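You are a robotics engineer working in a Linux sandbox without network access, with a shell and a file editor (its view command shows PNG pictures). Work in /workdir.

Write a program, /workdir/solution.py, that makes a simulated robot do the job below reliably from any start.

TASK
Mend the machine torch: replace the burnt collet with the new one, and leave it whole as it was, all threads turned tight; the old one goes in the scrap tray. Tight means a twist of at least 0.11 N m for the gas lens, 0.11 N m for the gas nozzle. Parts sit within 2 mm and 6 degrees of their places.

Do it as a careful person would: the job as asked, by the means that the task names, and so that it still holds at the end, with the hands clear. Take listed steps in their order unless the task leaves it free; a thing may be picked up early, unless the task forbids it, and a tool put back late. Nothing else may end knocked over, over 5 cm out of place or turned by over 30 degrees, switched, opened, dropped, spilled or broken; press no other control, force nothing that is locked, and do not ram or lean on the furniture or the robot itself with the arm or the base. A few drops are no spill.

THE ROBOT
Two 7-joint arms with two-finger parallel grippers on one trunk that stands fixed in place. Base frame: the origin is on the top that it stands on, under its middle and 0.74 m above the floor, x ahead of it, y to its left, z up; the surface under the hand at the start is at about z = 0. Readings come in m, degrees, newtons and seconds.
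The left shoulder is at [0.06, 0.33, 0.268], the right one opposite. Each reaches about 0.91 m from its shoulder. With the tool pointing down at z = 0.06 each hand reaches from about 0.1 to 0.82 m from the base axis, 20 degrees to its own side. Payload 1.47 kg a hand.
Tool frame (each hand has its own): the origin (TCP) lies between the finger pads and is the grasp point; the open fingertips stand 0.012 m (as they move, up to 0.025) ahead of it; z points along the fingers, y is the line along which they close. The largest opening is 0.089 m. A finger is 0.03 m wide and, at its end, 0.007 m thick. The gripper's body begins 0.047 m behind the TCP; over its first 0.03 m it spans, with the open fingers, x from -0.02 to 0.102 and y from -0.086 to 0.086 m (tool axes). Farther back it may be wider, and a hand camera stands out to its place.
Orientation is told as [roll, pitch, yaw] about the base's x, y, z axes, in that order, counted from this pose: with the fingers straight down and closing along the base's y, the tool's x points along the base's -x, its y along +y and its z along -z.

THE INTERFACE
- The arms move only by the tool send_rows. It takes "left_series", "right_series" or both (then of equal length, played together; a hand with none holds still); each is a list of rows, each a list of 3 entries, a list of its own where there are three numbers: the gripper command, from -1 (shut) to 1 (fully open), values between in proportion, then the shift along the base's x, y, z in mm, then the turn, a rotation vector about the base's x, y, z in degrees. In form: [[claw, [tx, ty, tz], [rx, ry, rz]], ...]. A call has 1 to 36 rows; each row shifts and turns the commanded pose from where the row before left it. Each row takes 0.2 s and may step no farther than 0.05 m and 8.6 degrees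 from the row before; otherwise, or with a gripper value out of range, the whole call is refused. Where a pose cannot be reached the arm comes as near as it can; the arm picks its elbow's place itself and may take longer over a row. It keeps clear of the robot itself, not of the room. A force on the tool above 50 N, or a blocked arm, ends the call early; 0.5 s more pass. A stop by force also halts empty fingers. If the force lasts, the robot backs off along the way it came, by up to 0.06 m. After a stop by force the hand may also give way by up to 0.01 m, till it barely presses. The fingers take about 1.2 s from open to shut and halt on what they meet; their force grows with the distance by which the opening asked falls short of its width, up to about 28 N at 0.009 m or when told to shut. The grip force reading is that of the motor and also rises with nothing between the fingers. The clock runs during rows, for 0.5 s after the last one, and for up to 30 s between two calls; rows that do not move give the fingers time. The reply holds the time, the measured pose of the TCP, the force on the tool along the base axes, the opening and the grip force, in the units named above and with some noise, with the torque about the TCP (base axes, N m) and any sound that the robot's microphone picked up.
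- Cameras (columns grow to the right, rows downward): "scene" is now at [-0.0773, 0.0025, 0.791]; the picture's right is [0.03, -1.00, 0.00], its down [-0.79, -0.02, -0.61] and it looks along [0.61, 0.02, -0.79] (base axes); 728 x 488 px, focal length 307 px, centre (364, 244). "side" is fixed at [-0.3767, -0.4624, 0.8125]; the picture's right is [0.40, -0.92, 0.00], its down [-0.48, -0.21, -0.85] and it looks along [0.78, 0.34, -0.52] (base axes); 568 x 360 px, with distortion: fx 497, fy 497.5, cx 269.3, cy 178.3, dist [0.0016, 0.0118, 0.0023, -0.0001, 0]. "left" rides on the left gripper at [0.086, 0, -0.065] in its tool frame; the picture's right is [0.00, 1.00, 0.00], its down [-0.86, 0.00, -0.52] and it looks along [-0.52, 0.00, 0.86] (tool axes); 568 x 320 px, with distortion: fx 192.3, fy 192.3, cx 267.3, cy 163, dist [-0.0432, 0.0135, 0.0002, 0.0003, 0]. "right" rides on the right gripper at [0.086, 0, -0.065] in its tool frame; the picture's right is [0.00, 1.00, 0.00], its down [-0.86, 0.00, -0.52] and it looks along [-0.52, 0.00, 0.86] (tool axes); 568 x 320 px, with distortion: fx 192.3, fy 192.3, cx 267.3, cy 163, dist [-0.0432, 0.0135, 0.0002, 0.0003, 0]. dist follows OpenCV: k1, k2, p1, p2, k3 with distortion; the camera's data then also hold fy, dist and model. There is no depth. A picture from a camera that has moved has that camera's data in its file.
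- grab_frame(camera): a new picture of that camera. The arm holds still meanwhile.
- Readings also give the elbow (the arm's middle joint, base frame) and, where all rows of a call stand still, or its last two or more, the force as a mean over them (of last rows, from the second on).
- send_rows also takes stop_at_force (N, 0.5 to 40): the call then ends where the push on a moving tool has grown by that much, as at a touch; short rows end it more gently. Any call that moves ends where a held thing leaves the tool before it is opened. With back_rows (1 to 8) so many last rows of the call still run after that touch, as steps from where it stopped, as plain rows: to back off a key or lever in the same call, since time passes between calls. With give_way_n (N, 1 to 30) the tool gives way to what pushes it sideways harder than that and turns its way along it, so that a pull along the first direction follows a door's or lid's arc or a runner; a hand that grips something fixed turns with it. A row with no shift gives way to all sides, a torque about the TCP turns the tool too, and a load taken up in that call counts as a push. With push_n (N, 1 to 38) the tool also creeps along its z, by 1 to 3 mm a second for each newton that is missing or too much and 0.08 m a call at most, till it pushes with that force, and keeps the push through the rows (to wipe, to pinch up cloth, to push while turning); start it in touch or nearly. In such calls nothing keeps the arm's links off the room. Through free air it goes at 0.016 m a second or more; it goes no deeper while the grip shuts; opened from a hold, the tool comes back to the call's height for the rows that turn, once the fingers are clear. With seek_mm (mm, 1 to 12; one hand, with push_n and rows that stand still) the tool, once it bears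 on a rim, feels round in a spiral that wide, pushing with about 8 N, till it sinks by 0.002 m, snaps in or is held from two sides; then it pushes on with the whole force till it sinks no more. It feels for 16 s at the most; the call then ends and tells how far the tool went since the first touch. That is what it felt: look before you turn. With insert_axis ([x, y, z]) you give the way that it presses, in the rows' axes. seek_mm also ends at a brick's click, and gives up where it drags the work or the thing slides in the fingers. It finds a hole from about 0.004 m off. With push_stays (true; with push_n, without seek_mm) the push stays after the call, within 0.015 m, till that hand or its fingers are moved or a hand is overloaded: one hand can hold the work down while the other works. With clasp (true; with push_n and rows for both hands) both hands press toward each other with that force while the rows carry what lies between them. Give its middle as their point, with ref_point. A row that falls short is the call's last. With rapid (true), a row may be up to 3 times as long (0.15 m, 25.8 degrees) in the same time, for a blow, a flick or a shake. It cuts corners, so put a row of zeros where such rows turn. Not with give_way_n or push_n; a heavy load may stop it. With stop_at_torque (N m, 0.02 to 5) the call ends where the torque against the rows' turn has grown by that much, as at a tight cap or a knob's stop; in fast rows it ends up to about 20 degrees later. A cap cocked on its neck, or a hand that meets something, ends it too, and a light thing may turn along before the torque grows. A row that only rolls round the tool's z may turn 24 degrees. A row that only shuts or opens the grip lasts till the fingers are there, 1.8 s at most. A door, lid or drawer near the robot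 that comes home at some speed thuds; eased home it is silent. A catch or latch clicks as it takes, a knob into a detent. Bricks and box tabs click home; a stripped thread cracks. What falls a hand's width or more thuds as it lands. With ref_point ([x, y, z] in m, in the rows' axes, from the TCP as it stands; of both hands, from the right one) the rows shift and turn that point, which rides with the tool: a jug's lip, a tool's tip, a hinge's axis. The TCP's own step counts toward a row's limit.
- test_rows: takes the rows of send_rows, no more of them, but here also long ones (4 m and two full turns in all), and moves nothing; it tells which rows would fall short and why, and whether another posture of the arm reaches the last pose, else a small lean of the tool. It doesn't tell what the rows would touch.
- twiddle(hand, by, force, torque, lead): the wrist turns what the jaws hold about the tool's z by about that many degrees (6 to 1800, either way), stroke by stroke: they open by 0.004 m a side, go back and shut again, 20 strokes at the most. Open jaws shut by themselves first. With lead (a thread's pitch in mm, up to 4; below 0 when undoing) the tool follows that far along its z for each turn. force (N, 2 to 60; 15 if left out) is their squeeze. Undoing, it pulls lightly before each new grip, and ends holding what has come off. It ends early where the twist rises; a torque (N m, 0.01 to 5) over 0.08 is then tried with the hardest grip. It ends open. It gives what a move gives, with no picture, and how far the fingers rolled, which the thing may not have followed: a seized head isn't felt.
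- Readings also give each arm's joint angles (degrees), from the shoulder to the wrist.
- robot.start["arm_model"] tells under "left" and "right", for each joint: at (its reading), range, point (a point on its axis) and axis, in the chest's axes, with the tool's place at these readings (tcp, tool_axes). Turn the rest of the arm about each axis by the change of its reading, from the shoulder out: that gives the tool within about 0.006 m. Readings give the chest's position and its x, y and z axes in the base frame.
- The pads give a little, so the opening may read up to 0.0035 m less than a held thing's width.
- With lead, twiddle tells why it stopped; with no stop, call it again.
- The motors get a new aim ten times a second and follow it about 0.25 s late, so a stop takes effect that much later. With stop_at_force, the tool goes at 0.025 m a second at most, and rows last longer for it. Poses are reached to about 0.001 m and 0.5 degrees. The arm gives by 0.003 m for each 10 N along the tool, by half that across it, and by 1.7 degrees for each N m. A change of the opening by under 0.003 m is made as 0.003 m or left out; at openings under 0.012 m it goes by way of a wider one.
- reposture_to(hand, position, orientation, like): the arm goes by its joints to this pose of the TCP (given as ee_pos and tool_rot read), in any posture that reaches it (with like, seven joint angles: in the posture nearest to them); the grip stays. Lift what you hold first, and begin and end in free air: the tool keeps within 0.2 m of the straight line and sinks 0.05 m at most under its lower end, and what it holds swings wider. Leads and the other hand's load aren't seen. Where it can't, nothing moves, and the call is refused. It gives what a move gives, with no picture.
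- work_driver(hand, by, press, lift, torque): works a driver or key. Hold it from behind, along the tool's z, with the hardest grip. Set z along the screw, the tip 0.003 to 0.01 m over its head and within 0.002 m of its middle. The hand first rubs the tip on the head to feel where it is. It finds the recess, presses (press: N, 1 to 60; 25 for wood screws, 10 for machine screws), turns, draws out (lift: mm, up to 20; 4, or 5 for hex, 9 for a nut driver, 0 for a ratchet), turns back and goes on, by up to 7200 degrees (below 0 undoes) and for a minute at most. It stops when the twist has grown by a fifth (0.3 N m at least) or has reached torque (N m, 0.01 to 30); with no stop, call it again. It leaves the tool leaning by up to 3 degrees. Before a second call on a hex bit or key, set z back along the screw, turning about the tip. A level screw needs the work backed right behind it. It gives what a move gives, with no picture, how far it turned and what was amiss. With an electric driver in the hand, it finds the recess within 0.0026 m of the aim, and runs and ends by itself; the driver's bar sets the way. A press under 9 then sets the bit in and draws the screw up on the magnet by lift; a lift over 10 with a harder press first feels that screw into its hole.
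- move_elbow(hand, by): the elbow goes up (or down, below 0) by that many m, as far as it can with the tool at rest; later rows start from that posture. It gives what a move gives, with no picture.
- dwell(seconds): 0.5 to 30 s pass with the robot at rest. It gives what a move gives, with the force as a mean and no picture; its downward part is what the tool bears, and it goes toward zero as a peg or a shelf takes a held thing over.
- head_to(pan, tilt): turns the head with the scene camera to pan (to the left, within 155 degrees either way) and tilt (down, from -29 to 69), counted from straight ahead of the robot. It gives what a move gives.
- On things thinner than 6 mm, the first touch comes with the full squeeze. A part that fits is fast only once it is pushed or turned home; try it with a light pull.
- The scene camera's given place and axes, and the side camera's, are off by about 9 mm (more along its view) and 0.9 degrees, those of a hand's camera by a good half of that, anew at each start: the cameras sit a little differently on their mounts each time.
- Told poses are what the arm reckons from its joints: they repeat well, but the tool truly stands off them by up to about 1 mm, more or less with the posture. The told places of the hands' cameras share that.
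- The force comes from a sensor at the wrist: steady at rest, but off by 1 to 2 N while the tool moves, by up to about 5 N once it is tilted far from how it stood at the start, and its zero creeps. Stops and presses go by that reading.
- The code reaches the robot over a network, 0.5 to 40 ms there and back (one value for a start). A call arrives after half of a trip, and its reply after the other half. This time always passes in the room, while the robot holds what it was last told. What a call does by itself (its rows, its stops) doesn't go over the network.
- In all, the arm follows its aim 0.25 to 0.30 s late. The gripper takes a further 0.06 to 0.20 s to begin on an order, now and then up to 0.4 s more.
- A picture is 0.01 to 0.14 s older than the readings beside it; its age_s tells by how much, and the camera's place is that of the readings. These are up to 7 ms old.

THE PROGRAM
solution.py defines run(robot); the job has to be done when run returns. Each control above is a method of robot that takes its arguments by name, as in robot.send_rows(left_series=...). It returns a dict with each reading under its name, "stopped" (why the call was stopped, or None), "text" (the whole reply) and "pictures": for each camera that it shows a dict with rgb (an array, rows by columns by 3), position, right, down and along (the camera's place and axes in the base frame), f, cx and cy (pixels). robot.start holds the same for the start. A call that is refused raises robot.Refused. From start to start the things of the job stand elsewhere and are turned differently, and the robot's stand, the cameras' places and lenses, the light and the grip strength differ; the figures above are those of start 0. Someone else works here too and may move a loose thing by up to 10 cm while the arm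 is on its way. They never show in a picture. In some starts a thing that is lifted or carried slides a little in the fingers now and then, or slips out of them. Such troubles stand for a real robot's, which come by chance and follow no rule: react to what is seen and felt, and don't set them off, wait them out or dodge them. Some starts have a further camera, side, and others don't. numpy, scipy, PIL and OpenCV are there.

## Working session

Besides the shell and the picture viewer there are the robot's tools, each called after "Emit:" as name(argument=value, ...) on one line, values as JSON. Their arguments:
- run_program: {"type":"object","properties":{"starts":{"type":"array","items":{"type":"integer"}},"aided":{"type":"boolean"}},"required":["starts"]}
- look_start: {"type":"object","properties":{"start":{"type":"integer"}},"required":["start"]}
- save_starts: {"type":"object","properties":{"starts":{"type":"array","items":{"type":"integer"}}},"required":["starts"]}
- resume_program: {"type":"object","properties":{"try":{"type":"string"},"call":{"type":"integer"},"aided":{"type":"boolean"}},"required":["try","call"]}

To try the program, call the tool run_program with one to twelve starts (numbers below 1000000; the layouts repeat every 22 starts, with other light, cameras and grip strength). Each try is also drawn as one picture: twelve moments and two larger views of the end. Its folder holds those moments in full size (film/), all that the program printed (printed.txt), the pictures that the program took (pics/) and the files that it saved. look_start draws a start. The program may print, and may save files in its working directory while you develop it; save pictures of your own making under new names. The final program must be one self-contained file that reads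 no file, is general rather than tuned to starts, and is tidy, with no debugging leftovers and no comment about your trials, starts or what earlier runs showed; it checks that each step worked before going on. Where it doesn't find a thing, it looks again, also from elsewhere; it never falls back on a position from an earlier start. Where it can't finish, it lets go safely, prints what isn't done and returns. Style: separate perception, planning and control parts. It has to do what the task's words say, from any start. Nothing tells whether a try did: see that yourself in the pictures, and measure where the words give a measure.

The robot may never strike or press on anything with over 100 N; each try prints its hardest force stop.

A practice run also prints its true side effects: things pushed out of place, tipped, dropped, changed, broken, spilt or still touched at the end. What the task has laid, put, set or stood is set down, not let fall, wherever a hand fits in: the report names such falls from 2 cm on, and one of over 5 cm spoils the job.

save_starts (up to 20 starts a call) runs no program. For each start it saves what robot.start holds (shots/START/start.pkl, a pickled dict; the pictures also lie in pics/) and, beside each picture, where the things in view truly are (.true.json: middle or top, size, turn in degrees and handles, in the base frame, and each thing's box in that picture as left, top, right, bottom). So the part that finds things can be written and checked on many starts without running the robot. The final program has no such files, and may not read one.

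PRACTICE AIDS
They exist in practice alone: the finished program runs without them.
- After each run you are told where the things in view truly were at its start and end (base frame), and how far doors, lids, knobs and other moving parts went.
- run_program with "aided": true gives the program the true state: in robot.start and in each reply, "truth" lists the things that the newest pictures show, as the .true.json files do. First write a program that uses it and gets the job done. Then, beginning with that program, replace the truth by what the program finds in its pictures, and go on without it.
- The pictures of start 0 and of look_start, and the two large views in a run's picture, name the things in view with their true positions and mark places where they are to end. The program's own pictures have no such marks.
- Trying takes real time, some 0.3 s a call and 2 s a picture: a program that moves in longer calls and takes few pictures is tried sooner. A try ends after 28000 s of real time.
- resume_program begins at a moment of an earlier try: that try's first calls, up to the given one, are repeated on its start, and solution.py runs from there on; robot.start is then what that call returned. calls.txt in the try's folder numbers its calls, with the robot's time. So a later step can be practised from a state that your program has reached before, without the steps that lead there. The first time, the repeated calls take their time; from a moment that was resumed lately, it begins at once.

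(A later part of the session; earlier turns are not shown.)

```bash
cd /workdir; cat src/f_eyes.py
```

```text
def finger_pieces(tool, opening):
    """The fingers and their links, as the hand's own camera sees them."""
    tip = 0.0255 - 0.013 * (opening / 0.0887) ** 2

    def slab(side, half, near, far, *backs):
        return block((-half, half), side * (opening / 2 + np.array([near, far])), tip - np.array(backs))

    return [tool(piece) for side in (-1, 1) for piece in (
        slab(side, 0.0125, 0, 0.007, 0, 0.02), slab(side, 0.0145, 0, 0.0125, 0.019, 0.045),
        np.vstack([slab(side, 0.015, 0.002, 0.014, 0.04), slab(side, 0.02, 0.002, 0.034, 0.075)]))]


def agreement(views, thing, pose, others, slack):
    """The likeness over all the views that show the thing, and the pose that they agree on."""
    scores, weights, poses = zip(*(likeness(view, thing, pose, others, slack) for view in views))
    say = np.multiply(weights, np.power(scores, 4)) / np.square([view.depth(pose.place) for view in views]) + 1e-9
    place = np.average([found.place for found in poses], axis=0, weights=say)
    return float(np.dot(scores, weights) / (np.sum(weights) + 0.02)), Pose(place, pose.axes)


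def standing(thing, height=0.0):
    """The ways in which a thing may stand upright at this height."""
    return [Pose.level(0, 0, height, yaw) for yaw in range(0, int(thing.symmetry) or 1, 10)]


def lying(part, height):
    """The ways in which a part may lie on its side at this height."""
    corners = np.vstack(part.shape)
    return [Pose.level(0, 0, height - (corners @ axes[2]).min(), yaw) * Pose(axes=axes)
            for axes in part.sides for yaw in range(0, 360, 10)]


def find(views, thing, others, near, radius, rests=None, plausible=None, least=0.55):
    """Where the thing is within the radius, resting in one of these ways; None if it isn't seen."""
    rests, size = rests or standing(thing), np.sqrt(thing.areas.sum())
    height = np.mean([rest(thing.middle)[2] for rest in rests])
    guesses, settled = [], []
    for view in views:
        for pixel, area in view.blobs(thing.colour):
            spot = view.lift(pixel, height)[0]
            due = (size * view.focal[0] / max(view.depth(spot), 0.03)) ** 2
            if apart(spot, near) > radius or not 0.2 < area / due < 4:
                continue
            if any(apart(spot, other) < 0.3 * size for other in settled):
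                continue
            for slack in (0.3 * size, 0.1 * size):
                poses = filter(plausible, (rest.shifted((spot - rest(thing.middle)) * (1, 1, 0)) for rest in rests))
                score, _, pose = max((likeness(view, thing, pose, others, slack) for pose in poses),
                                     key=lambda result: result[0] * min(3 * result[1], 1), default=(0, 0, None))
                if score < least - 0.15:
                    break
                spot = pose(thing.middle)
            else:
                guesses.append(pose)
                settled += [spot] if score > 0.75 else []
    results = [agreement(views, thing, pose, others, 0.008) for pose in guesses]
    score, pose = max(results, key=lambda result: result[0], default=(0.0, None))
    return pose if score > least else None


@dataclass
class Guess:
    """A pose, and how far it may be off: three shifts and three turns along the axes of `frame`."""
    pose: Pose
    frame: Pose
    spread: tuple

    @classmethod
    def level(cls, thing, pose, shift=0.005, spin=5.0):
        turns = thing.symmetry or not upright(pose)
        return cls(pose, Pose(pose.place), (shift, shift, 0, 0, 0, spin if turns else 0))

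    def changed(self, change):
        nudge = Pose(change[:3], Rotation.from_rotvec(change[3:], degrees=True).as_matrix())
        return self.frame * nudge * self.frame.inverse() * self.pose


def measure(views, guesses, others, reaches=(3, 1.5, 1.5)):
    """The poses of some things (thing: guess) fitted to their outlines; also the share of those found."""
    spreads = np.array([guess.spread for guess in guesses.values()], float)

    def poses(unknowns):
        changes = np.zeros_like(spreads)
        changes[spreads > 0] = unknowns
        return {thing: guess.changed(change) for (thing, guess), change in zip(guesses.items(), changes)}

    unknowns, share = fit_outlines(views, poses, spreads[spreads > 0], others, reaches)
    return poses(unknowns), share


def calibrate(views, thing, pose, others):
    """A hand camera's mount and a thing's pose, from views all round it; also the share of its outline found."""
    def poses(unknowns):
        return {thing: Pose.level(*pose.place[:2] + unknowns[6:8], 0, pose.yaw + unknowns[8])}

    spread = [0.006] * 3 + [0.012] * 3 + [0.01, 0.01, 4.0]
    unknowns, share = fit_outlines(views, poses, spread, others, (7, 5, 3, 1.5, 1.5), lambda unknowns: unknowns[:6])
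    return unknowns[:6], poses(unknowns)[thing], share


def sighting_mount(view, seen, true):
    """The camera's turn that makes a point which it puts at `seen` lie in the direction of `true`."""
    a, b = view.told.inverse()([seen, true])
    return np.concatenate([np.zeros(3), np.cross(a, b) / np.linalg.norm(a) / np.linalg.norm(b)])


ORIGINAL_PARTS = (OLD_COLLET, ELECTRODE, LENS, NOZZLE, GUIDE)
WIDE_REACHES = (7, 4, 2, 1.5)


class Eyes:
    """Takes the pictures, and keeps the world and the grips in line with them."""

    def __init__(self, robot, world):
        self.robot, self.world, self.mounts = robot, world, {}
        self.overview = None

    def view(self, camera, own=()):
        return View(self.robot.grab_frame(camera=camera)["pictures"][camera], self.mounts.get(camera), own)

    def hand(self, arm):
        own = finger_pieces(arm.tool, arm.opening)
        return self.view(arm.side, own)

    def scene(self, place):
        tilt = np.degrees(np.arctan2(0.8, np.hypot(*place[:2]) + 0.08))
        self.robot.head_to(pan=heading(place), tilt=float(min(tilt, 68)))
        return self.view("scene")

    def find_torch(self):
        """Looks about with the head till it sees the torch, whose place is then known to a few centimetres."""
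        whole = torch_with(ORIGINAL_PARTS)
        for bearing in (0, 45, -45, 90, -90):
            torch = Pose(turn("z", bearing) @ (0.5, 0, 0))
            for _ in range(2):
                self.overview = self.scene(torch.place)
                leaflet = find([self.overview], LEAFLET, {}, (0, 0), 1.1)
                torch = find([self.overview], whole, {LEAFLET: leaflet} if leaflet else {}, (0, 0), 1.0, least=0.5)
                if torch is None:
                    break
            else:
                self.world.update({TORCH: torch, **{part: torch * Pose(part.seat) for part in ORIGINAL_PARTS}})
                self.find_loose([self.overview], LEAFLET, torch.place, 0.7)
                return
        raise Trouble("the torch is nowhere to be seen")

    def calibrate(self, side, views):
        """Finds how this hand's camera sits on its mount, and tells whether that worked."""
        fitted, rough = self.world.fitted(), self.world[TORCH]
        torch, others = torch_with(fitted), self.world.without(TORCH, *fitted)
        pose = rough if self.mounts else find(views, torch, others, rough.place, 0.08, least=0.5)
        if pose is None:
            return False
        mount, pose, share = calibrate(views, torch, pose, others)
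        if share < 0.55:
            return False
        if not self.mounts:
            self.mounts["scene"] = sighting_mount(self.overview, rough(torch.middle), pose(torch.middle))
            self.overview.remount(self.mounts["scene"])
        self.mounts[side] = mount
        self.world.move(TORCH, pose)
        return True

    def find_loose(self, views, thing, near, radius, held=None, least=0.55):
        """Looks for a thing that stands on the bench, and tells whether it is found."""
        others = {**self.world.without(thing, *self.world.riders(thing)), **(held or {})}

        def faces_the_work(pose):
            return pose.inverse()(self.world[TORCH].place)[1] < 0

        pose = find(views, thing, others, near, radius, None, faces_the_work if thing is LEAFLET else None, least)
        if pose is None:
            return False
        pose = measure(views, {thing: Guess.level(thing, pose, 0.01)}, others, WIDE_REACHES)[0][thing]
        if thing.marks:
            pose = max(pose, pose * Pose.level(0, 0, 0, 180),
                       key=lambda option: agreement(views, thing, option, others, 0.004)[0])
        elif thing in self.world and thing.symmetry == 180 and abs(wrap(pose.yaw - self.world[thing].yaw)) > 90:
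            pose = pose * Pose.level(0, 0, 0, 180)
        self.world.move(thing, pose)
        return True

    def find_anywhere(self, views, thing, near):
        """Looks for a thing wherever it may have ended up, and tells whether it is found."""
        if not isinstance(thing, Part):
            return self.find_loose(views, thing, near, 0.5)
        world, others = self.world, self.world.without(thing)
        if thing in world.fitted() and not any(self.misses(view, thing) for view in views):
            return True
        poses = [world.seat(thing).raised(thing.thread)] + ([world.small_hole()] if thing is ELECTRODE else [])
        for ground, height in GROUNDS.items():
            def on_ground(pose):
                return world.bearer(pose(thing.middle)) is ground

            for rests in (standing(thing, height), lying(thing, height)):
                pose = find(views, thing, others, near, 0.5, rests, on_ground, 0.45)
                if pose:
                    poses.append(measure(views, {thing: Guess.level(thing, pose)}, others, WIDE_REACHES)[0][thing])
        score, pose = max(((agreement(views, thing, pose, others, 0.002)[0], pose) for pose in poses),
                          key=lambda option: option[0])
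        if score > 0.5:
            world[thing] = pose
        return score > 0.5

    def misses(self, view, thing, held=None):
        """Whether the view shows the thing's place without the thing."""
        others = {**self.world.without(thing), **(held or {})}
        score, weight, _ = likeness(view, thing, self.world[thing], others, 0.005)
        return weight > 0.15 and score < 0.35

    def track(self, view, held=None):
        """Follows the things on the bench that someone has moved, and tells whether there are any."""
        moved = False
        for thing, pose in self.world.without(TORCH, LEAFLET).items():
            if upright(pose) and pose.place[2] < 0.002 and self.misses(view, thing, held):
                moved |= self.find_loose([view], thing, pose(thing.middle), 0.13, held, 0.65)
        return moved

    def refine(self, views, thing, held=None):
        """Fits the place of a thing, or of the torch with what is on it, to these close views."""
        parts = self.world.fitted() if thing is TORCH else []
        shape = torch_with(parts) if thing is TORCH else thing
        guess = Guess.level(shape, self.world[thing], *((0.0015, 0.5) if thing is TORCH else (0.004, 3.0)))
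        others = {**self.world.without(thing, *parts), **(held or {})}
        poses, share = measure(views, {shape: guess}, others, (3, 1.5, 1.5) if thing is TORCH else WIDE_REACHES)
        if share > 0.35:
            self.world.move(thing, poses[shape])
        return share > 0.35

    def measure_lean(self, views):
        """Fits how the electrode leans in the holder's hole, and tells whether it is there."""
        hole = self.world.small_hole()
        guess = Guess(hole, hole.raised(HOLE_DEPTH / 2), (0.0003, 0.0003, 0, 3, 3, 0))
        poses, share = measure(views, {ELECTRODE: guess}, self.world.without(ELECTRODE), WIDE_REACHES)
        self.world[ELECTRODE] = poses[ELECTRODE]
        return share > 0.35

    def check_grip(self, arm, view, pressed=False, height_known=False):
        """Corrects the grip by the picture. A part that has slid or been `pressed` may lean, too.

        One picture can't tell a slide down from a shift toward the camera,
        so only a change that is too large for a shift counts as a slide.
        """
        part, pose = arm.load, arm.tool * arm.grip
        shown, most_shift = (ELECTRODE_BAND, 0.0018) if part is ELECTRODE else (part, 0.0012)
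        frame = Pose.level(*pose((0, 0, part.pinch)), arm.tool.yaw)
        ahead, _, above = (view.camera.place - pose(shown.middle)) @ frame.axes
        slope = ahead / max(above, 0.01)    # the shift that looks like a unit of slide

        def fit(start, shift=0.0, slide=0.0, lean=0.0):
            guess = Guess(start, frame, (shift, 0.0007, slide, 0, lean, 0))
            poses, share = measure([view], {shown: guess}, self.world, (4, 2, 1.5))
            return (poses[shown], share) if share > 0.35 else (pose, 0.0)

        found = pose
        if slope > 0.35:
            found, _ = max((fit(pose.raised(-slide), slide=0.005) for slide in (0, 0.005, 0.010, 0.015)),
                           key=lambda result: result[1] + 4 * (result[0].place[2] - pose.place[2]))
        shift = slope * (pose.place[2] - found.place[2])
        slid = (shift > most_shift and not height_known) or slope > 2
        lean = 3.0 if (slid or pressed) and not part.thread else 0.0
        if not slid:
            found = fit(pose.shifted(shift * frame.axes[:, 0]), shift=0.001, lean=lean)[0]
        elif lean and shown is part:
            found = fit(found, slide=0.002, lean=lean)[0]
        arm.grip = arm.tool.inverse() * found
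```

```bash
cd /workdir; cat src/g_plan.py src/h_arm.py; cat dev/log.py; cat /tmp/a.py; cat dev/harn.py
```

```text
# ----------------------------------------------------------------------------
# Planning
# ----------------------------------------------------------------------------

FINGER_REACH = 0.0245    # from the TCP to the tips of nearly shut fingers
FINGER_HALF_WIDTH = 0.013
FINGER_ROOM = 0.016      # how much wider than a part the fingers open round it
FULL_OPENING = 0.0887
WRIST_BACK, WRIST_ASIDE, ARM_STRETCH = 0.247, 0.076, 0.632
MOST_SWING = 115.0       # of the hand's camera, from pointing away from the shoulder


def tool_axes(yaw, tilt=0.0):
    """The fingers point down, tilted toward the camera's side, which lies at `yaw`."""
    return turn("z", yaw) @ turn("y", -tilt) @ np.diag([1.0, -1.0, -1.0])


def tilt_of(tool):
    return float(np.degrees(np.arccos(np.clip(-tool.axes[2, 2], -1, 1))))


def hand_balls(opening):
    """Balls (x, y, z, radius) that fill out the hand, in the tool's frame."""
    balls = [(0.086, 0, -0.068, 0.024), (0.05, 0, -0.085, 0.015),
             (0, 0, -0.13, 0.048), (0, 0, -0.18, 0.045), (0, 0, -0.24, 0.05)]
    for side in (-1, 1):
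        balls += [(x, side * (opening / 2 + 0.004), z, 0.0045)
                  for x in (-0.011, 0, 0.011) for z in (0.019, 0.010, 0.001)]
        balls += [(x, side * (opening / 2 + 0.007), -0.012, 0.009) for x in (-0.007, 0.007)]
        balls += [(0, side * (opening / 2 + 0.013), -0.030, 0.017),
                  (0, side * (opening / 2 + 0.022), -0.058, 0.020), (0, side * 0.02, -0.09, 0.04)]
    return np.array(balls)


def held_balls(part, grip):
    corners = np.vstack([piece[::4] if len(piece) > 8 else piece for piece in part.shape])
    return np.column_stack([grip(corners), np.zeros(len(corners))])


def between(start, end, spin, share):
    """The pose part way along a straight move that turns by `spin` about the vertical."""
    rest = turn("z", -spin) @ end.axes @ start.axes.T
    lean = Rotation.from_rotvec(share * Rotation.from_matrix(rest).as_rotvec()).as_matrix()
    return Pose(start.place + share * (end.place - start.place), turn("z", share * spin) @ lean @ start.axes)


class Planner:
    """Chooses one arm's poses and ways among the things in `world` (thing: pose)."""

    def __init__(self, side, shoulders, world):
        self.side, self.world = side, world
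        self.shoulder = shoulders[side]
        self.fixtures = [(HEAD_POST, Pose())] + [(ARM_FOOT, Pose.level(*at[:2])) for at in shoulders.values()]

    def bearing(self, place):
        return heading(place - self.shoulder)

    def swing(self, tool):
        return wrap(tool.yaw - self.bearing(tool.place))

    def stretch(self, tool):
        """How far the arm's two long links have to span."""
        along = tool.axes[:, 2]
        back = self.shoulder - (tool.place - WRIST_BACK * along)
        axial = back @ along
        return float(np.hypot(np.linalg.norm(back - axial * along) - WRIST_ASIDE, axial))

    def reaches(self, tool):
        return self.stretch(tool) <= ARM_STRETCH and apart(tool.place, self.shoulder) > 0.19

    def gaps(self, tools, balls, skip=()):
        """For each pose, the room between the hand and forearm and each thing but those to skip."""
        centres = []
        for tool in tools:
            wrist = tool((0, 0, -WRIST_BACK))
            forearm = wrist + np.outer((0.12, 0.24, 0.36, 0.48), self.shoulder + 0.2 * UP - wrist)
            centres.append(np.vstack([tool(balls[:, :3]), forearm]))
        centres, radii = np.vstack(centres), np.concatenate([balls[:, 3], np.full(4, 0.055)])
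        things = [item for item in self.world.items() if item[0] not in skip] + self.fixtures
        return np.column_stack([(thing.distance(pose.inverse()(centres)).reshape(len(tools), -1) - radii).min(1)
                                for thing, pose in things])

    def costs(self, tools, opening, skip=(), lift=0.0):
        """How awkward each pose is, with room to rise from it; infinite if it can't be taken."""
        costs = np.full(len(tools), np.inf)
        fit = [k for k, tool in enumerate(tools)
               if abs(self.swing(tool)) <= MOST_SWING and self.reaches(tool) and self.reaches(tool.raised(lift))]
        if fit:
            balls = hand_balls(opening)
            gaps = self.gaps([tools[k].raised(h) for k in fit for h in (0, lift)], balls, skip)
            for k, gap in zip(fit, gaps.reshape(len(fit), 2, -1).min(1)):
                tool = tools[k]
                over_bench = (tool(balls[:, :3])[:, 2] - balls[:, 3]).min()
                if gap.min() > 0.002 and over_bench > -0.001:
                    costs[k] = (4 * (np.maximum(1 - gap / 0.035, 0) ** 2).sum() + (tilt_of(tool) / 12) ** 2
                                + 0.5 * (self.swing(tool) / MOST_SWING) ** 2
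                                + max(self.stretch(tool) - 0.60, 0) / 0.04)
        return costs

    def best(self, tools, opening, skip=(), lift=0.0):
        """The least awkward of these poses, and its cost."""
        costs = self.costs(tools, opening, skip, lift)
        return tools[int(np.argmin(costs))], float(costs.min())

    def room(self, part, pose):
        """For a part with this pose: the opening round it, the things to come close to, and the rise from there."""
        socket = self.world.socket(pose)
        close = {part, socket, *self.world.riders(socket)} if socket else {part}
        return part.width + FINGER_ROOM, close, rise(self.world, part, pose)

    def placing(self, part, grip, berth):
        """The tool's pose that holds the part at this berth, and the cost of it."""
        keyed = (part.symmetry and self.world.socket(berth)) or not upright(berth)
        tools = [berth * Pose(axes=turn("z", spin)) * grip.inverse() for spin in range(0, 1 if keyed else 360, 15)]
        return self.best(tools, *self.room(part, berth))

    def grasp(self, part, berth):
        """The best grasp for taking the part to this berth, and its cost."""
        chosen, pose = (None, np.inf), self.world[part]
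        for tools in grasps(part, pose):
            tool, cost = self.best(tools, *self.room(part, pose))
            if cost < chosen[1]:
                cost += self.placing(part, grip_on(part, pose, tool), berth)[1]
                chosen = min(chosen, (tool, cost), key=lambda option: option[1])
        return chosen

    def within_reach(self, tool):
        """This pose, drawn in toward the shoulder as far as it has to be."""
        inward = turn("z", self.bearing(tool.place)) @ (-0.005, 0, 0)
        while self.stretch(tool) > ARM_STRETCH and apart(tool.place, self.shoulder) > 0.3:
            tool = tool.shifted(inward)
        return tool

    def way(self, start, goal, swing, balls, skip=()):
        """Legs (pose, spin) up, across and down, no higher than keeps the hand clear.

        `swing` is the camera's present swing, with the full turns that the wrist has made.
        """
        spin = wrap(self.bearing(goal.place) - self.bearing(start.place)) + self.swing(goal) - swing
        wanted = np.minimum(self.gaps([start, goal], balls, skip).min(0) - 0.003, 0.025)
        options = []
        for height in np.arange(min(start.place[2], goal.place[2]), 0.46, 0.03):
            first, second = (self.within_reach(end.raised(max(height - end.place[2], 0))) for end in (start, goal))
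            legs = [(first, 0.0), (second, spin), (goal, 0.0)]
            tools = [tool for begin, (end, turning) in zip((start, first, second), legs)
                     for tool in steps(begin, end, turning, 0.012)]
            options.append(((self.gaps(tools, balls, skip) - wanted).min(), legs))
            if options[-1][0] >= 0:
                break
        return max(options, key=lambda option: option[0])[1]

    def rest_pose(self):
        """Out to its own side, clear of the work and of the scene camera's view."""
        bearing = 65.0 * np.sign(self.shoulder[1])
        place = self.shoulder + turn("z", bearing) @ (0.33, 0, 0.15)
        return Pose(place, tool_axes(bearing - 90.0 * np.sign(bearing)))

    def free_spot(self, part):
        """A place near the torch where the part can stand, with room for the hand round it."""
        torch = self.world[TORCH]
        spots = [torch * Pose.level(x, y) for x in np.arange(-0.14, 0.13, 0.02) for y in np.arange(-0.14, 0.15, 0.02)]
        feet = np.array([spot.place for spot in spots])
        room = np.min([thing.distance(pose.inverse()(feet + 0.005 * UP))
                       for thing, pose in [*self.world.items(), *self.fixtures] if thing is not part], axis=0)
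        scores = []
        for spot, gap in zip(spots, room):
            over = Pose(spot.place + 0.15 * UP, tool_axes(0))
            scores.append(min(gap, 0.075) - 0.1 * apart(spot.place, torch.place)
                          - 2 * max(self.stretch(over) - 0.59, 0) - max(0.28 - apart(spot.place, self.shoulder), 0)
                          - max(0.2 - apart(spot.place, (0, 0)), 0))
        return spots[int(np.argmax(scores))]


def steps(start, end, spin, length, angle=8.0):
    """Poses evenly along a straight move, no farther apart than this; the last is its end."""
    rest = Rotation.from_matrix(turn("z", -spin) @ end.axes @ start.axes.T).magnitude()
    count = max(np.linalg.norm(end.place - start.place) / length, (abs(spin) + np.degrees(rest)) / angle, 1)
    count = int(np.ceil(count))
    return [between(start, end, spin, (k + 1) / count) for k in range(count)]


def rise(world, part, pose):
    """How far a part has to rise from this pose till it is free to move sideways."""
    bearer = world.bearer(pose.place)
    if world.socket(pose) is TORCH:
        return part.seat[2] + part.entry + 0.007 - pose.place[2]
    return max(0.015, bearer.height + 0.008 - pose.place[2]) if bearer in (HOLDER, TRAY) else 0.015


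def grasps(part, pose):
    """Lists of grasps of a part, each list with one tilt, the easiest first."""
    if upright(pose):
        for tilt in (0,) if part.thread else (0, 10, 20, 30, 40):
            tips = (0, 0, part.pinch + 0.005 * np.tan(np.radians(tilt)))
            yield [pose * Pose(tips, tool_axes(yaw, tilt)) * Pose((0, 0, -FINGER_REACH))
                   for yaw in range(0, 360, 180 if part.symmetry else 15)]
        return
    # The fingers lean toward a lying part's foot, so that they still point down once it stands.
    footward, hold = heading(-pose.axes[:, 2]), pose((0, 0, part.upper))
    ground = pose(np.vstack(part.shape))[:, 2].min()
    hold[2] = max(hold[2] - 0.008, ground + 0.0015)
    for tilt in (0, 35, 45, 55):
        for side in (1, -1):
            corner = (-side * FINGER_HALF_WIDTH if tilt else 0, 0, FINGER_REACH)
            yield [Pose(hold, tool_axes(footward + 90 - 90 * side, side * tilt)) * Pose(corner).inverse()]


def grip_on(part, pose, tool):
    """The part's pose in the tool's frame once the fingers have shut on it and centred it."""
    grip = tool.inverse() * pose
    return grip.shifted((0, -grip((0, 0, part.pinch))[1], 0))
# ----------------------------------------------------------------------------
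# Control
# ----------------------------------------------------------------------------

STILL = (np.zeros(3), np.zeros(3))
MOST_ROWS = 36


class Arm:
    """Moves one arm and its gripper. `aim` is the commanded pose and `tool` the measured one."""

    def __init__(self, robot, side, planner):
        self.robot, self.side, self.planner = robot, side, planner
        self.readings = robot.start
        self.aim, self.asked_opening = self.tool, self.opening
        self.load, self.grip = None, None
        model = robot.start["arm_model"][side]
        self.wrist_sense = -np.sign(np.dot(model["axis"][6], model["tool_axes"][2]))

    def reading(self, name):
        return np.array(self.readings[f"{self.side}_{name}"], float)

    @property
    def tool(self):
        axes = Rotation.from_euler("xyz", self.reading("tool_rot"), degrees=True).as_matrix()
        return Pose(self.reading("ee_pos"), axes @ np.diag([-1.0, 1.0, -1.0]))

    @property
    def opening(self):
        return float(self.reading("width"))

    @property
    def swing(self):
        """The camera's swing from pointing away from the shoulder, as the wrist is wound."""
        wound = self.wrist_sense * self.reading("joint angles")[6]
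        return wound + wrap(self.planner.swing(self.tool) - wound)

    def holds(self, part, grip):
        return -0.0033 < self.opening - part.span(grip.axes[1]) < 0.002

    def send(self, moves, **options):
        """Plays (shift, turn) rows, and tells whether something stopped them."""
        claw = float(np.clip(2 * self.asked_opening / FULL_OPENING - 1, -1, 1))
        # The robot takes shifts in tenths of a millimetre, so each row makes up for the one before.
        totals = np.round(np.cumsum([np.zeros(3)] + [shift for shift, _ in moves], axis=0), 4)
        moves = list(zip(np.diff(totals, axis=0), (spin for _, spin in moves)))
        for first in range(0, len(moves), MOST_ROWS):
            batch, before = moves[first:first + MOST_ROWS], self.aim
            rows = [[claw, np.round(1000 * shift, 1).tolist(), spin.tolist()] for shift, spin in batch]
            self.readings = self.robot.send_rows(**{f"{self.side}_series": rows}, **options)
            for shift, spin in batch:
                self.aim = Pose(self.aim.place + shift,
                                Rotation.from_rotvec(spin, degrees=True).as_matrix() @ self.aim.axes)
            stopped = self.readings["stopped"]
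            if stopped and "on the row's line" in stopped:
                way = self.aim.place - before.place
                self.aim = before.shifted(way * ((self.tool.place - before.place) @ way) / (way @ way + 1e-12))
            elif stopped or "push_n" in options or np.linalg.norm(self.aim.place - self.tool.place) > 0.005:
                self.aim = self.tool
            if self.load and not self.holds(self.load, self.grip):
                part, self.load = self.load, None
                raise Setback(f"the {part.name} has left the fingers")
            if stopped:
                return True
        return False

    def follow(self, legs, pace=0.04, **options):
        """Goes straight from pose to pose; each leg is (pose, spin about the vertical)."""
        tools = [self.aim]
        for goal, spin in legs:
            tools += steps(tools[-1], goal, spin, pace) + [goal]
        moves = [(b.place - a.place, Rotation.from_matrix(b.axes @ a.axes.T).as_rotvec(degrees=True))
                 for a, b in zip(tools, tools[1:])]
        return self.send(moves, **options)

    def move(self, goal, pace=0.03):
        if self.follow([(goal, wrap(goal.yaw - self.aim.yaw))], pace):
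            raise Setback("the hand has met something")

    def travel(self, goal):
        """Goes round and over the things on the bench to this pose."""
        balls = hand_balls(self.opening)
        if self.load:
            balls = np.vstack([balls, held_balls(self.load, self.grip)])
        legs = self.planner.way(self.aim, goal, self.swing, balls, {self.load})
        if self.follow(legs, 0.03 if self.load else 0.04):
            raise Setback("the hand has met something")
        if np.linalg.norm(self.tool.place - goal.place) > 0.004:
            raise Setback("the arm has fallen short")

    def feel(self, goal, force, pace=0.005):
        """Goes slowly toward the goal, and tells whether it touched something on the way."""
        return self.follow([(goal, wrap(goal.yaw - self.aim.yaw))], pace, stop_at_force=force)

    def seek(self, force=6):
        """Feels round in a spiral till the held part sinks, then pushes it home."""
        self.send([STILL] * 2, push_n=force, seek_mm=4, insert_axis=[0, 0, -1])

    def roll(self, degrees, rate, lead=0.0, **options):
        """Turns about the vertical, rising by `lead` for each turn to the left."""
        count = int(np.ceil(abs(degrees) / rate))
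        row = (lead * degrees / 360 / max(count, 1) * UP, degrees / max(count, 1) * UP)
        return self.send([row] * count + [STILL], **options)

    def resists_pull(self):
        """Lifts the held part a little, and comes down again if it holds the hand back."""
        self.send([STILL] * 2)
        before, low = self.reading("force")[2], self.aim
        self.send([(0.003 * UP, np.zeros(3)), STILL, STILL])
        resists = self.reading("force")[2] < before - 4
        if resists:
            self.move(low)
        return resists

    def open(self, opening):
        self.load, self.asked_opening = None, opening
        self.send([STILL])

    def shut_on(self, part, grip):
        self.asked_opening = 0.0
        self.send([STILL])
        if not self.holds(part, grip):
            raise Setback(f"the fingers have missed the {part.name}")
        self.load, self.grip = part, grip




# ---- development only: logging
import pickle, time, traceback
np.set_printoptions(precision=4,suppress=True,linewidth=200)
NAMES={ELECTRODE:'pointed tungsten electrode'}
def tname(t): return NAMES.get(t,t.name)
def true_pose(thing,t):
    c=np.array(t['centre']); z=t['foot_top_z'][0]
    if thing is GUIDE: return Pose.level(c[0],c[1],z,t['yaw'])*Pose((0.013,0,0))
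    if t['tilt']>20: return Pose(c,turn('z',t['yaw'])@turn('y',t['tilt']))
    return Pose.level(c[0],c[1],z,t['yaw'])
# ---- hooks
DEV=dict(n=0,seen={},truth={},job=None)
def _mid(thing,pose):
    c=np.vstack(thing.shape); return pose((c.min(0)+c.max(0))/2)
def _off(thing,pose):
    t=DEV['seen'].get(tname(thing))
    lean=np.round(np.degrees(np.arccos(np.clip(pose.axes[2,2],-1,1))),1)
    s=f'{thing.name} at {pose.place} yaw {pose.yaw:.1f} lean {lean}'
    if thing is TORCH:
        t=DEV['seen'].get('insulator ring')
        return s+(f' ERR {np.round(1000*(pose.place-t["centre"])[:2],1)}' if t else '')
    return s+(f' ERR {np.round(1000*(_mid(thing,pose)-t["centre"]),1)} tyaw {t["yaw"]} ttilt {t["tilt"]}' if t else '')
_init=Job.__init__
def init(self,robot):
    _init(self,robot); DEV['job']=self
    grab=robot.grab_frame
    class R:
        def __getattr__(s,k): return getattr(robot,k)
        def grab_frame(s,camera):
            r=grab(camera=camera); DEV['n']+=1; job=DEV['job']
            DEV['seen']={t['name']:t for t in r.get('truth',[]) if 'centre' in t}
            arm=next((a for a in job.arms if a.side==camera),None)
            for n,t in DEV['seen'].items():
                o=DEV['truth'].get(n)
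                if o and n not in DEV.get('touched',()) and np.abs(np.subtract(o['centre'],t['centre'])).max()>0.003: print('   MOVED',n,o['centre'],t['centre'],t['yaw'],t['tilt'])
            DEV['truth'].update(DEV['seen']); DEV['touched']={tname(a.load) for a in job.arms if a.load}
            extra=dict(world={t.name:(p.place,p.axes) for t,p in job.world.items()},mounts=dict(job.eyes.mounts))
            if arm: extra.update(tool=(arm.tool.place,arm.tool.axes),opening=arm.opening,load=arm.load and arm.load.name,grip=arm.load and (arm.grip.place,arm.grip.axes))
            q=dict(r); q['pictures']={k:dict(v,rgb=cv2.imencode('.png',np.asarray(v['rgb']))[1]) for k,v in r['pictures'].items()}
            tag=traceback.extract_stack()[-4].name
            pickle.dump(dict(q,**extra,tag=tag),open('v%03d.pkl'%DEV['n'],'wb')); print('   v%03d'%DEV['n'],camera,tag)
            return r
    self.eyes.robot=R()
Job.__init__=init
def _wrap(name,which):
    f=getattr(Eyes,name)
    def g(self,*a,**k):
        t0=time.process_time(); r=f(self,*a,**k); th=which(a)
        if name=='check_grip': d=_off(a[0].load,a[0].tool*a[0].grip)
        else: d=_off(th,self.world[th]) if th in self.world else th.name
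        print('   *',name,r,d,'cpu %.1f'%(time.process_time()-t0)); return r
    setattr(Eyes,name,g)
for _n,_w in dict(find_torch=lambda a:TORCH,calibrate=lambda a:TORCH,find_loose=lambda a:a[1],find_anywhere=lambda a:a[1],refine=lambda a:a[1],measure_lean=lambda a:ELECTRODE,check_grip=lambda a:None).items(): _wrap(_n,_w)
_misses=Eyes.misses
def misses(self,view,thing,held=None):
    r=_misses(self,view,thing,held)
    if r: print('   * MISSES',_off(thing,self.world[thing]))
    return r
Eyes.misses=misses
_send=Arm.send
def send(self,moves,**o):
    try: return _send(self,moves,**o)
    finally:
        if self.load: DEV.setdefault('touched',set()).add(tname(self.load))
        l=self.readings;h=self.side; st=traceback.extract_stack()
        extra=' | '.join(x for x in l['text'].split('\n') if not x.startswith(('clock','left_','right_','chest','head','left joints','right joints')))
        print('     ',h[0],'/'.join(f.name for f in st[-4:-1]),len(moves),'t',l['clock'],'p',l[h+'_ee_pos'],'e',np.round(1000*(self.tool.place-self.aim.place),1),'r',l[h+'_tool_rot'],'F',l[h+'_force'],'Tz',l[h+'_wrist_torque'][2],'w',l[h+'_width'],'j',[int(a) for a in l[h+'_joint angles']],extra[:400])
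Arm.send=send
exec(open('/workdir/dev/harn.py').read())
from types import SimpleNamespace as NS
import re
res={}
for d in sorted(glob.glob('/workdir/runs/02[12]_*')):
    L=open(d+'/printed.txt').read()
    for k,side,tag,ld in index(d):
        if ld and tag=='carry':
            v=replay(d,k); out=[]
            seg=L[L.index('v%03d'%k):]; m=re.search(r'(put/open|screw_on/rewind/open) 1 t \S+ p \[[^,]*, [^,]*, ([^\]]*)\]',seg); z=float(m.group(2))
            pose=v.tool*v.grip; b=v.world.bearer(pose.place)
            foot={None:0,TRAY:.004,HOLDER:.006,TORCH:v.load.seat[2]+v.load.thread}[b]
            true=(foot-(z-(v.tool.place[2]-pose.place[2])))*1000
            for slide in (0,0.004,0.012):
                arm=NS(load=v.load,tool=v.tool,grip=v.tool.inverse()*pose.raised(slide))
                Eyes(None,v.world).check_grip(arm,v); f=v.tool*arm.grip
                e=turn('z',-v.tool.yaw)@(f.place-pose.place)*1000; e[2]-=true
                out.append([*e[[0,2]],np.degrees(np.arcsin((turn('z',-v.tool.yaw)@f.axes[:,2])[0]))])
            res.setdefault(ld,[]).append((d[-3:],k,round(true,1),np.round(np.concatenate(out),1)))
for ld,l in res.items():
    print(ld); 
    A=np.array([x[-1] for x in l]); print(' mean',A.mean(0).round(1),'\n sd  ',A.std(0).round(1))
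    for x in l:
        if np.abs(x[-1][[0,1,3,4,6,7]]).max()>2.2 or abs(x[2])>1.2: print('   ',*x)
exec(open('/workdir/dev/base.py').read())
exec(open('/workdir/dev/log.py').read().split('# ---- hooks')[0])
import sys
RUNS=sorted(glob.glob('/workdir/runs/018_start*')+glob.glob('/workdir/runs/020_start*'))
THINGS=[HOLDER,TRAY,SLOTTED_BLOCK,LEAFLET,NEW_COLLET,OLD_COLLET,ELECTRODE,LENS,NOZZLE,GUIDE]
BYNAME={t.name:t for t in THINGS}
def without(W,*l): return {t:p for t,p in W.items() if t not in l}
def hv(d,k,mount=None):
    r=load(f'{d}/v{k:03d}.pkl')
    if 'tool' in r:
        tool=Pose(*r['tool']); v=View(r['pic'],mount,finger_pieces(tool,r['opening'])); v.tool=tool
    else: v=View(r['pic'],mount)
    v.r=r; v.side=list(r['pictures'])[0]; v.k=k; return v
def draw(v,pieces,win,s,gam=0.6):
    win=np.array(win); im=Image.fromarray(np.clip(crop(v.image,win)**gam*140,0,255).astype('uint8')); im=im.resize((int(im.width*s),int(im.height*s)),Image.BICUBIC); D=ImageDraw.Draw(im)
    for p in pieces:
        h=(hull_of(v,p)[1]-win[:2]+.5)*s; D.line([tuple(a) for a in h]+[tuple(h[0])],fill=(0,255,0))
    return im
def around(v,p,h): c=v.project(p)[0].astype(int); return (c[0]-h,c[1]-h,c[0]+h,c[1]+h)
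def err(a,b): return np.round([*(1000*(a.place-b.place)[:2]),wrap(a.yaw-b.yaw)],1)
def cal(d):
    c=pickle.load(open(d+'/cal.pkl','rb')); c['torch']=Pose(*c['torch']); return c
def index(d):
    out=[]
    for f in sorted(glob.glob(d+'/v*.pkl')):
        r=pickle.load(open(f,'rb')); out.append((int(f[-7:-4]),list(r['pictures'])[0],r['tag'],r.get('load')))
    return out
def truths(d,upto):
    T={}
    for k in range(1,upto+1): T.update({t['name']:t for t in pickle.load(open(f'{d}/v{k:03d}.pkl','rb')).get('truth',[]) if 'centre' in t})
    return T
def states(d):
    """yield (view, world from truth-ish) for each hand view after calibration"""
    c=cal(d); T=truths(d,7); idx=index(d)
    for k,side,tag,ld in idx:
        r=pickle.load(open(f'{d}/v{k:03d}.pkl','rb')); now={t['name']:t for t in r.get('truth',[]) if 'centre' in t}; T.update(now)
        if k<8 or side!=c['side']: continue
        W={TORCH:c['torch']}
        for th in THINGS:
            if tname(th) in T and th.name!=ld:
                p=true_pose(th,T[tname(th)])
                if isinstance(th,Part) and apart(p.place,c['torch'](th.seat))<0.004 and p.place[2]>0.08: p=c['torch']*Pose(th.seat)
                W[th]=p
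        yield k,tag,ld and BYNAME[ld],W,now,c
ALL={t.name:t for t in THINGS+[TORCH]}
def replay(d,k):
    """a saved view of the logging hook with its world"""
    r=load(f'{d}/v{k:03d}.pkl'); side=list(r['pictures'])[0]
    v=hv(d,k,r['mounts'].get(side)); v.world=World({ALL[n]:Pose(*p) for n,p in r['world'].items()})
    v.load=r.get('load') and ALL[r['load']]; v.grip=v.load and Pose(*r['grip']); return v
```

```bash
cd /workdir; cat dev/base.py; time python3 /tmp/a.py 2>&1 | tail -80
```

```text
import pickle,glob,json,os,time
_src=''.join(open(f).read() for f in sorted(glob.glob('/workdir/src/*.py')))
exec(compile(_src,'solution','exec'))
from PIL import Image,ImageDraw
np.set_printoptions(precision=4,suppress=True,linewidth=200)
def V(f,cal=None,own=()):
    r=pickle.load(open(f,'rb')); return View(list(r['pictures'].values())[0],cal,own)
def overlay(v,items,win=None,s=4,margin=15):
    if win is None: win=v.window([p for sh,po,_ in items for p in placed(sh,po)],margin)
    im=Image.fromarray(np.clip(crop(v.image,win)*120,0,255).astype('uint8')); im=im.resize((im.width*s,im.height*s),Image.BICUBIC); d=ImageDraw.Draw(im)
    for sh,po,hid in items:
        pts,_=outline(v,sh,po,hid)
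        if len(pts):
            for u,w in (v.project(po(pts))-win[:2]+0.5)*s: d.point([u,w],fill=(0,255,0)); d.point([u-1,w],fill=(0,255,0))
    return im
def sheet(ims,n=4,out='/tmp/m.png',labels=None):
    w=max(i.width for i in ims);h=max(i.height for i in ims)
    W=Image.new('RGB',(w*n,h*((len(ims)+n-1)//n))); d=ImageDraw.Draw(W)
    for k,i in enumerate(ims):
        W.paste(i,((k%n)*w,(k//n)*h))
        if labels: d.text(((k%n)*w+2,(k//n)*h+2),str(labels[k]),fill=(255,255,0))
    W.save(out)
def load(f):
    r=pickle.load(open(f,'rb'))
    for p in r['pictures'].values():
        if np.ndim(p['rgb'])<3: p['rgb']=cv2.imdecode(p['rgb'],1)
    r['pic']=list(r['pictures'].values())[0]; r['T']={t['name']:t for t in r.get('truth',[]) if 'centre' in t}
    return r
wire guide
 mean [-0.1  0.1 -0.1 -0.2  0.1  0.8 -0.3  0.   0.7] 
 sd   [0.3 0.3 0.7 0.4 0.4 1.5 0.5 0.4 1.2]
    399 9 -2.8 [ 0.8 -0.4 -3.3  1.  -0.1 -3.   1.1  0.3 -2.3]
    413 39 -6.9 [-0.2  0.9  0.7 -0.3  0.9  0.8 -0.3  0.8  0.6]
gas nozzle
 mean [-0.2  0.   0.   0.   0.1  0.   0.   0.3  0. ] 
 sd   [0.6 0.9 0.1 0.  1.  0.1 0.  0.8 0.1]
    399 39 -3.9 [-0.   0.3  0.   0.   0.3  0.  -0.   0.3  0. ]
    401 36 -13.6 [-0.  -1.6  0.3 -0.  -1.7  0.3 -0.  -1.4  0.3]
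    402 12 -3.2 [-0.  -0.9  0.1 -0.   0.4  0.1 -0.   0.4  0.1]
    402 36 -2.9 [-0.1  2.9 -0.1 -0.   3.  -0.1 -0.   3.  -0.1]
    413 12 -0.0 [ 0.  -2.5 -0.2 -0.  -2.6 -0.2 -0.  -1.  -0.2]
gas lens
 mean [-0.3  0.2  0.   0.   0.7  0.   0.   1.   0. ] 
 sd   [0.8 1.2 0.2 0.  1.2 0.2 0.  2.4 0.2]
    398 15 0.3 [-0.  -0.3 -0.1  0.   3.7 -0.1  0.  11.7 -0.1]
    402 15 -1.3 [ 0.3  1.3  0.1 -0.   1.   0.1 -0.   1.8  0.1]
    402 33 -2.5 [0.  2.5 0.1 0.  2.5 0.1 0.  2.7 0.1]
    405 33 -2.7 [-0.2  2.7  0.3  0.   2.9  0.3  0.   3.1  0.3]
    411 15 0.5 [-3.3 -0.5  0.1 -0.   2.3  0.1  0.   2.3  0.1]
    411 38 -2.7 [ 0.5  2.7  0.1 -0.   2.3  0.1 -0.   2.4  0.1]
    413 15 0.2 [ 0.  -3.6  0.1  0.  -1.   0.1  0.  -1.1  0.1]
electrode
 mean [ 0.1 -0.  -0.   0.1 -0.1 -0.   0.  -0.2 -0. ] 
 sd   [0.7 0.9 0.1 0.3 1.4 0.1 0.  1.2 0.1]
    401 18 -0.2 [ 1.6  0.2 -0.1  0.  -2.3 -0.1  0.  -2.2 -0.1]
    402 18 -1.9 [ 0.5  1.9  0.1 -0.   1.3  0.1  0.   1.3  0.1]
    402 30 1.0 [-1.4 -1.  -0.2  1.5  3.  -0.2 -0.   1.  -0.2]
    413 18 -3.0 [-0.6  3.  -0.1  0.   3.8 -0.1 -0.   3.3 -0.1]
burnt collet
 mean [-0.   0.1  0.  -0.   0.4  0.3 -0.1  0.2  0.2] 
 sd   [0.5 0.5 0.1 0.4 1.  0.6 0.4 0.5 0.6]
    411 27 0.4 [-0.6 -0.4  0.   1.1  3.6  0.   0.4  1.3 -0.6]
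new collet
 mean [-0.3 -0.   0.1 -0.4  0.1  1.  -0.5  0.   0.9] 
 sd   [0.8 0.2 0.1 0.4 0.7 0.9 0.5 0.6 0.9]
    415 25 0.3 [-2.8 -0.3 -0.1 -0.8  2.1  1.8 -0.9  1.9  1.6]
real	0m53.990s
user	0m52.466s
sys	0m0.594s
```

```bash
cd /workdir; cat dev/tq.py; python3 dev/tq.py 022 | cut -c1-260 | head -80; ls runs | tail -20; cat dev/hook_break.py
```

```text
import sys,re,glob,os
for d in sorted(glob.glob('/workdir/runs/'+sys.argv[1]+'*')):
    f=d+'/log.txt' if os.path.exists(d+'/log.txt') else d+'/printed.txt'
    cur=[]
    for l in open(f):
        if 'tighten/roll' in l: cur.append(re.search(r'Tz (\S+)',l).group(1))
        elif 'screw_on/roll' in l: cur.append('|S' if 'stopped' in l else '|')
        elif l.startswith('Done: screw'): print(d[-8:],l.split()[4],' '.join(cur)); cur=[]
start396 lens | | | | |S 0.07 0.12 0.12 0.0 0.01 0.0 |S 0.29 0.32
start396 nozzle | | | | |S 0.52 0.57
start398 lens | | | | |S 0.2 0.21 0.2 0.17 0.18 0.45 0.3
start398 nozzle | | | | |S 0.06 0.1 0.34 0.15 0.5 0.45
start399 lens | | | | |S 0.13 0.02 0.19 0.17 0.19 0.15 0.38 0.33
start399 nozzle | | | | |S 0.19 0.16 0.3 0.23 0.43 0.35
start400 lens | | | | |S 0.09 0.09 0.13 0.12 0.11 0.15 0.16 0.17 -0.01 0.01 0.01 0.01 |S 0.33 0.28
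start400 nozzle | | | | |S 0.18 0.23 0.23 0.31 0.32
start401 lens | | | | |S 0.11 0.1 0.14 0.0 0.01 0.01 -0.02 |S 0.21 0.21 0.18 0.15 0.12 0.12 0.09 0.04 0.06 0.2 0.3 0.4
start401 nozzle | | | | |S 0.32 0.32
start402 lens | | | | |S 0.16 0.15 0.18 0.17 0.19 0.19 0.32 0.26
start402 nozzle | | | | |S 0.05 0.21 0.14 0.36 0.22 0.51 0.4
start405 lens | | | | |S 0.0 0.08 0.1 0.1 0.11 0.13 0.14 0.14 0.2 0.19 0.17 0.17 0.28 0.39
start405 nozzle | | | | |S 0.11 0.12 0.22 0.03 0.32 0.35
start410 lens | | | | |S 0.06 0.08 0.09 0.11 0.14 0.15 0.01 0.14 0.17 0.16 0.2 0.27 0.23 0.38 0.29
start410 nozzle | | | | |S 0.28 0.46
start411 lens | | | | |S 0.13 0.09 0.14 0.16 0.18 0.17 0.17 0.23 0.32 0.36
start411 nozzle | | | | |S 0.12 0.18 0.27 0.24 0.46 0.36
start412 lens | | | | |S 0.08 0.09 0.11 0.11 0.14 0.15 0.17 0.16 0.17 -0.03 -0.01 -0.02 |S 0.34 0.34
start412 nozzle | | | | |S 0.14 0.18 0.17 0.29 0.24 0.42 0.37
start413 lens | | | | |S 0.04 0.07 0.08 0.09 0.12 0.07 0.12 0.14 0.14 0.18 0.17 0.18 0.19 0.23 0.36 0.24 0.27 0.21 0.26 0.21 |S 0.18 0.3 0.41
start413 nozzle | | | | |S -0.01 0.13 0.12 0.19 0.12 0.28 0.36
start415 lens | | | | |S 0.1 0.1 0.09 0.15 0.15 0.16 0.17 0.15 0.12 0.11 0.09 0.05 0.19 0.18 0.16 0.01 0.0 -0.04 |S 0.11 0.19 0.0 -0.02 0.01 0.16 |S 0.08 0.03 -0.02 -0.02 |S -0.04 0.01 -0.03 0.06 |S 0.03 0.17 -0.02 -0.03 |S 0.0 0.0 -0.01 0.0 |S 0.18 0.17 0.01 
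start415 nozzle | | | | |S -0.13 0.14 0.24 0.22 0.31 0.45
020_start305
020_start306
020_start307
020_start308
020_start309
020_start310
020_start317
021_start1
022_start396
022_start398
022_start399
022_start400
022_start401
022_start402
022_start405
022_start410
022_start411
022_start412
022_start413
022_start415

def profile(arm,tag,n=14,step=1.5):
    out=[]
    for k in range(n):
        _send(arm,[(np.zeros(3),step*UP),STILL]); out.append(arm.reading('wrist_torque')[2])
    print('PROFILE',tag,np.round(out,2))
_unscrew=Job.unscrew
def unscrew(self,part,grasp):
    profile(self.arm,'orig '+part.name); _unscrew(self,part,grasp)
Job.unscrew=unscrew
_screw_on=Job.screw_on
def screw_on(self,part,goal):
    _screw_on(self,part,goal); self.eyes.hand(self.arm)
    self.rewind(part,goal.place,0); profile(self.arm,'new '+part.name); self.eyes.hand(self.arm)
    out=[]
    for k in range(22):
        _send(self.arm,[(np.zeros(3),-1.5*UP),STILL]); out.append(self.arm.reading('wrist_torque')[2])
    print('PROFILE','again',part.name,np.round(out,2))
Job.screw_on=screw_on
```

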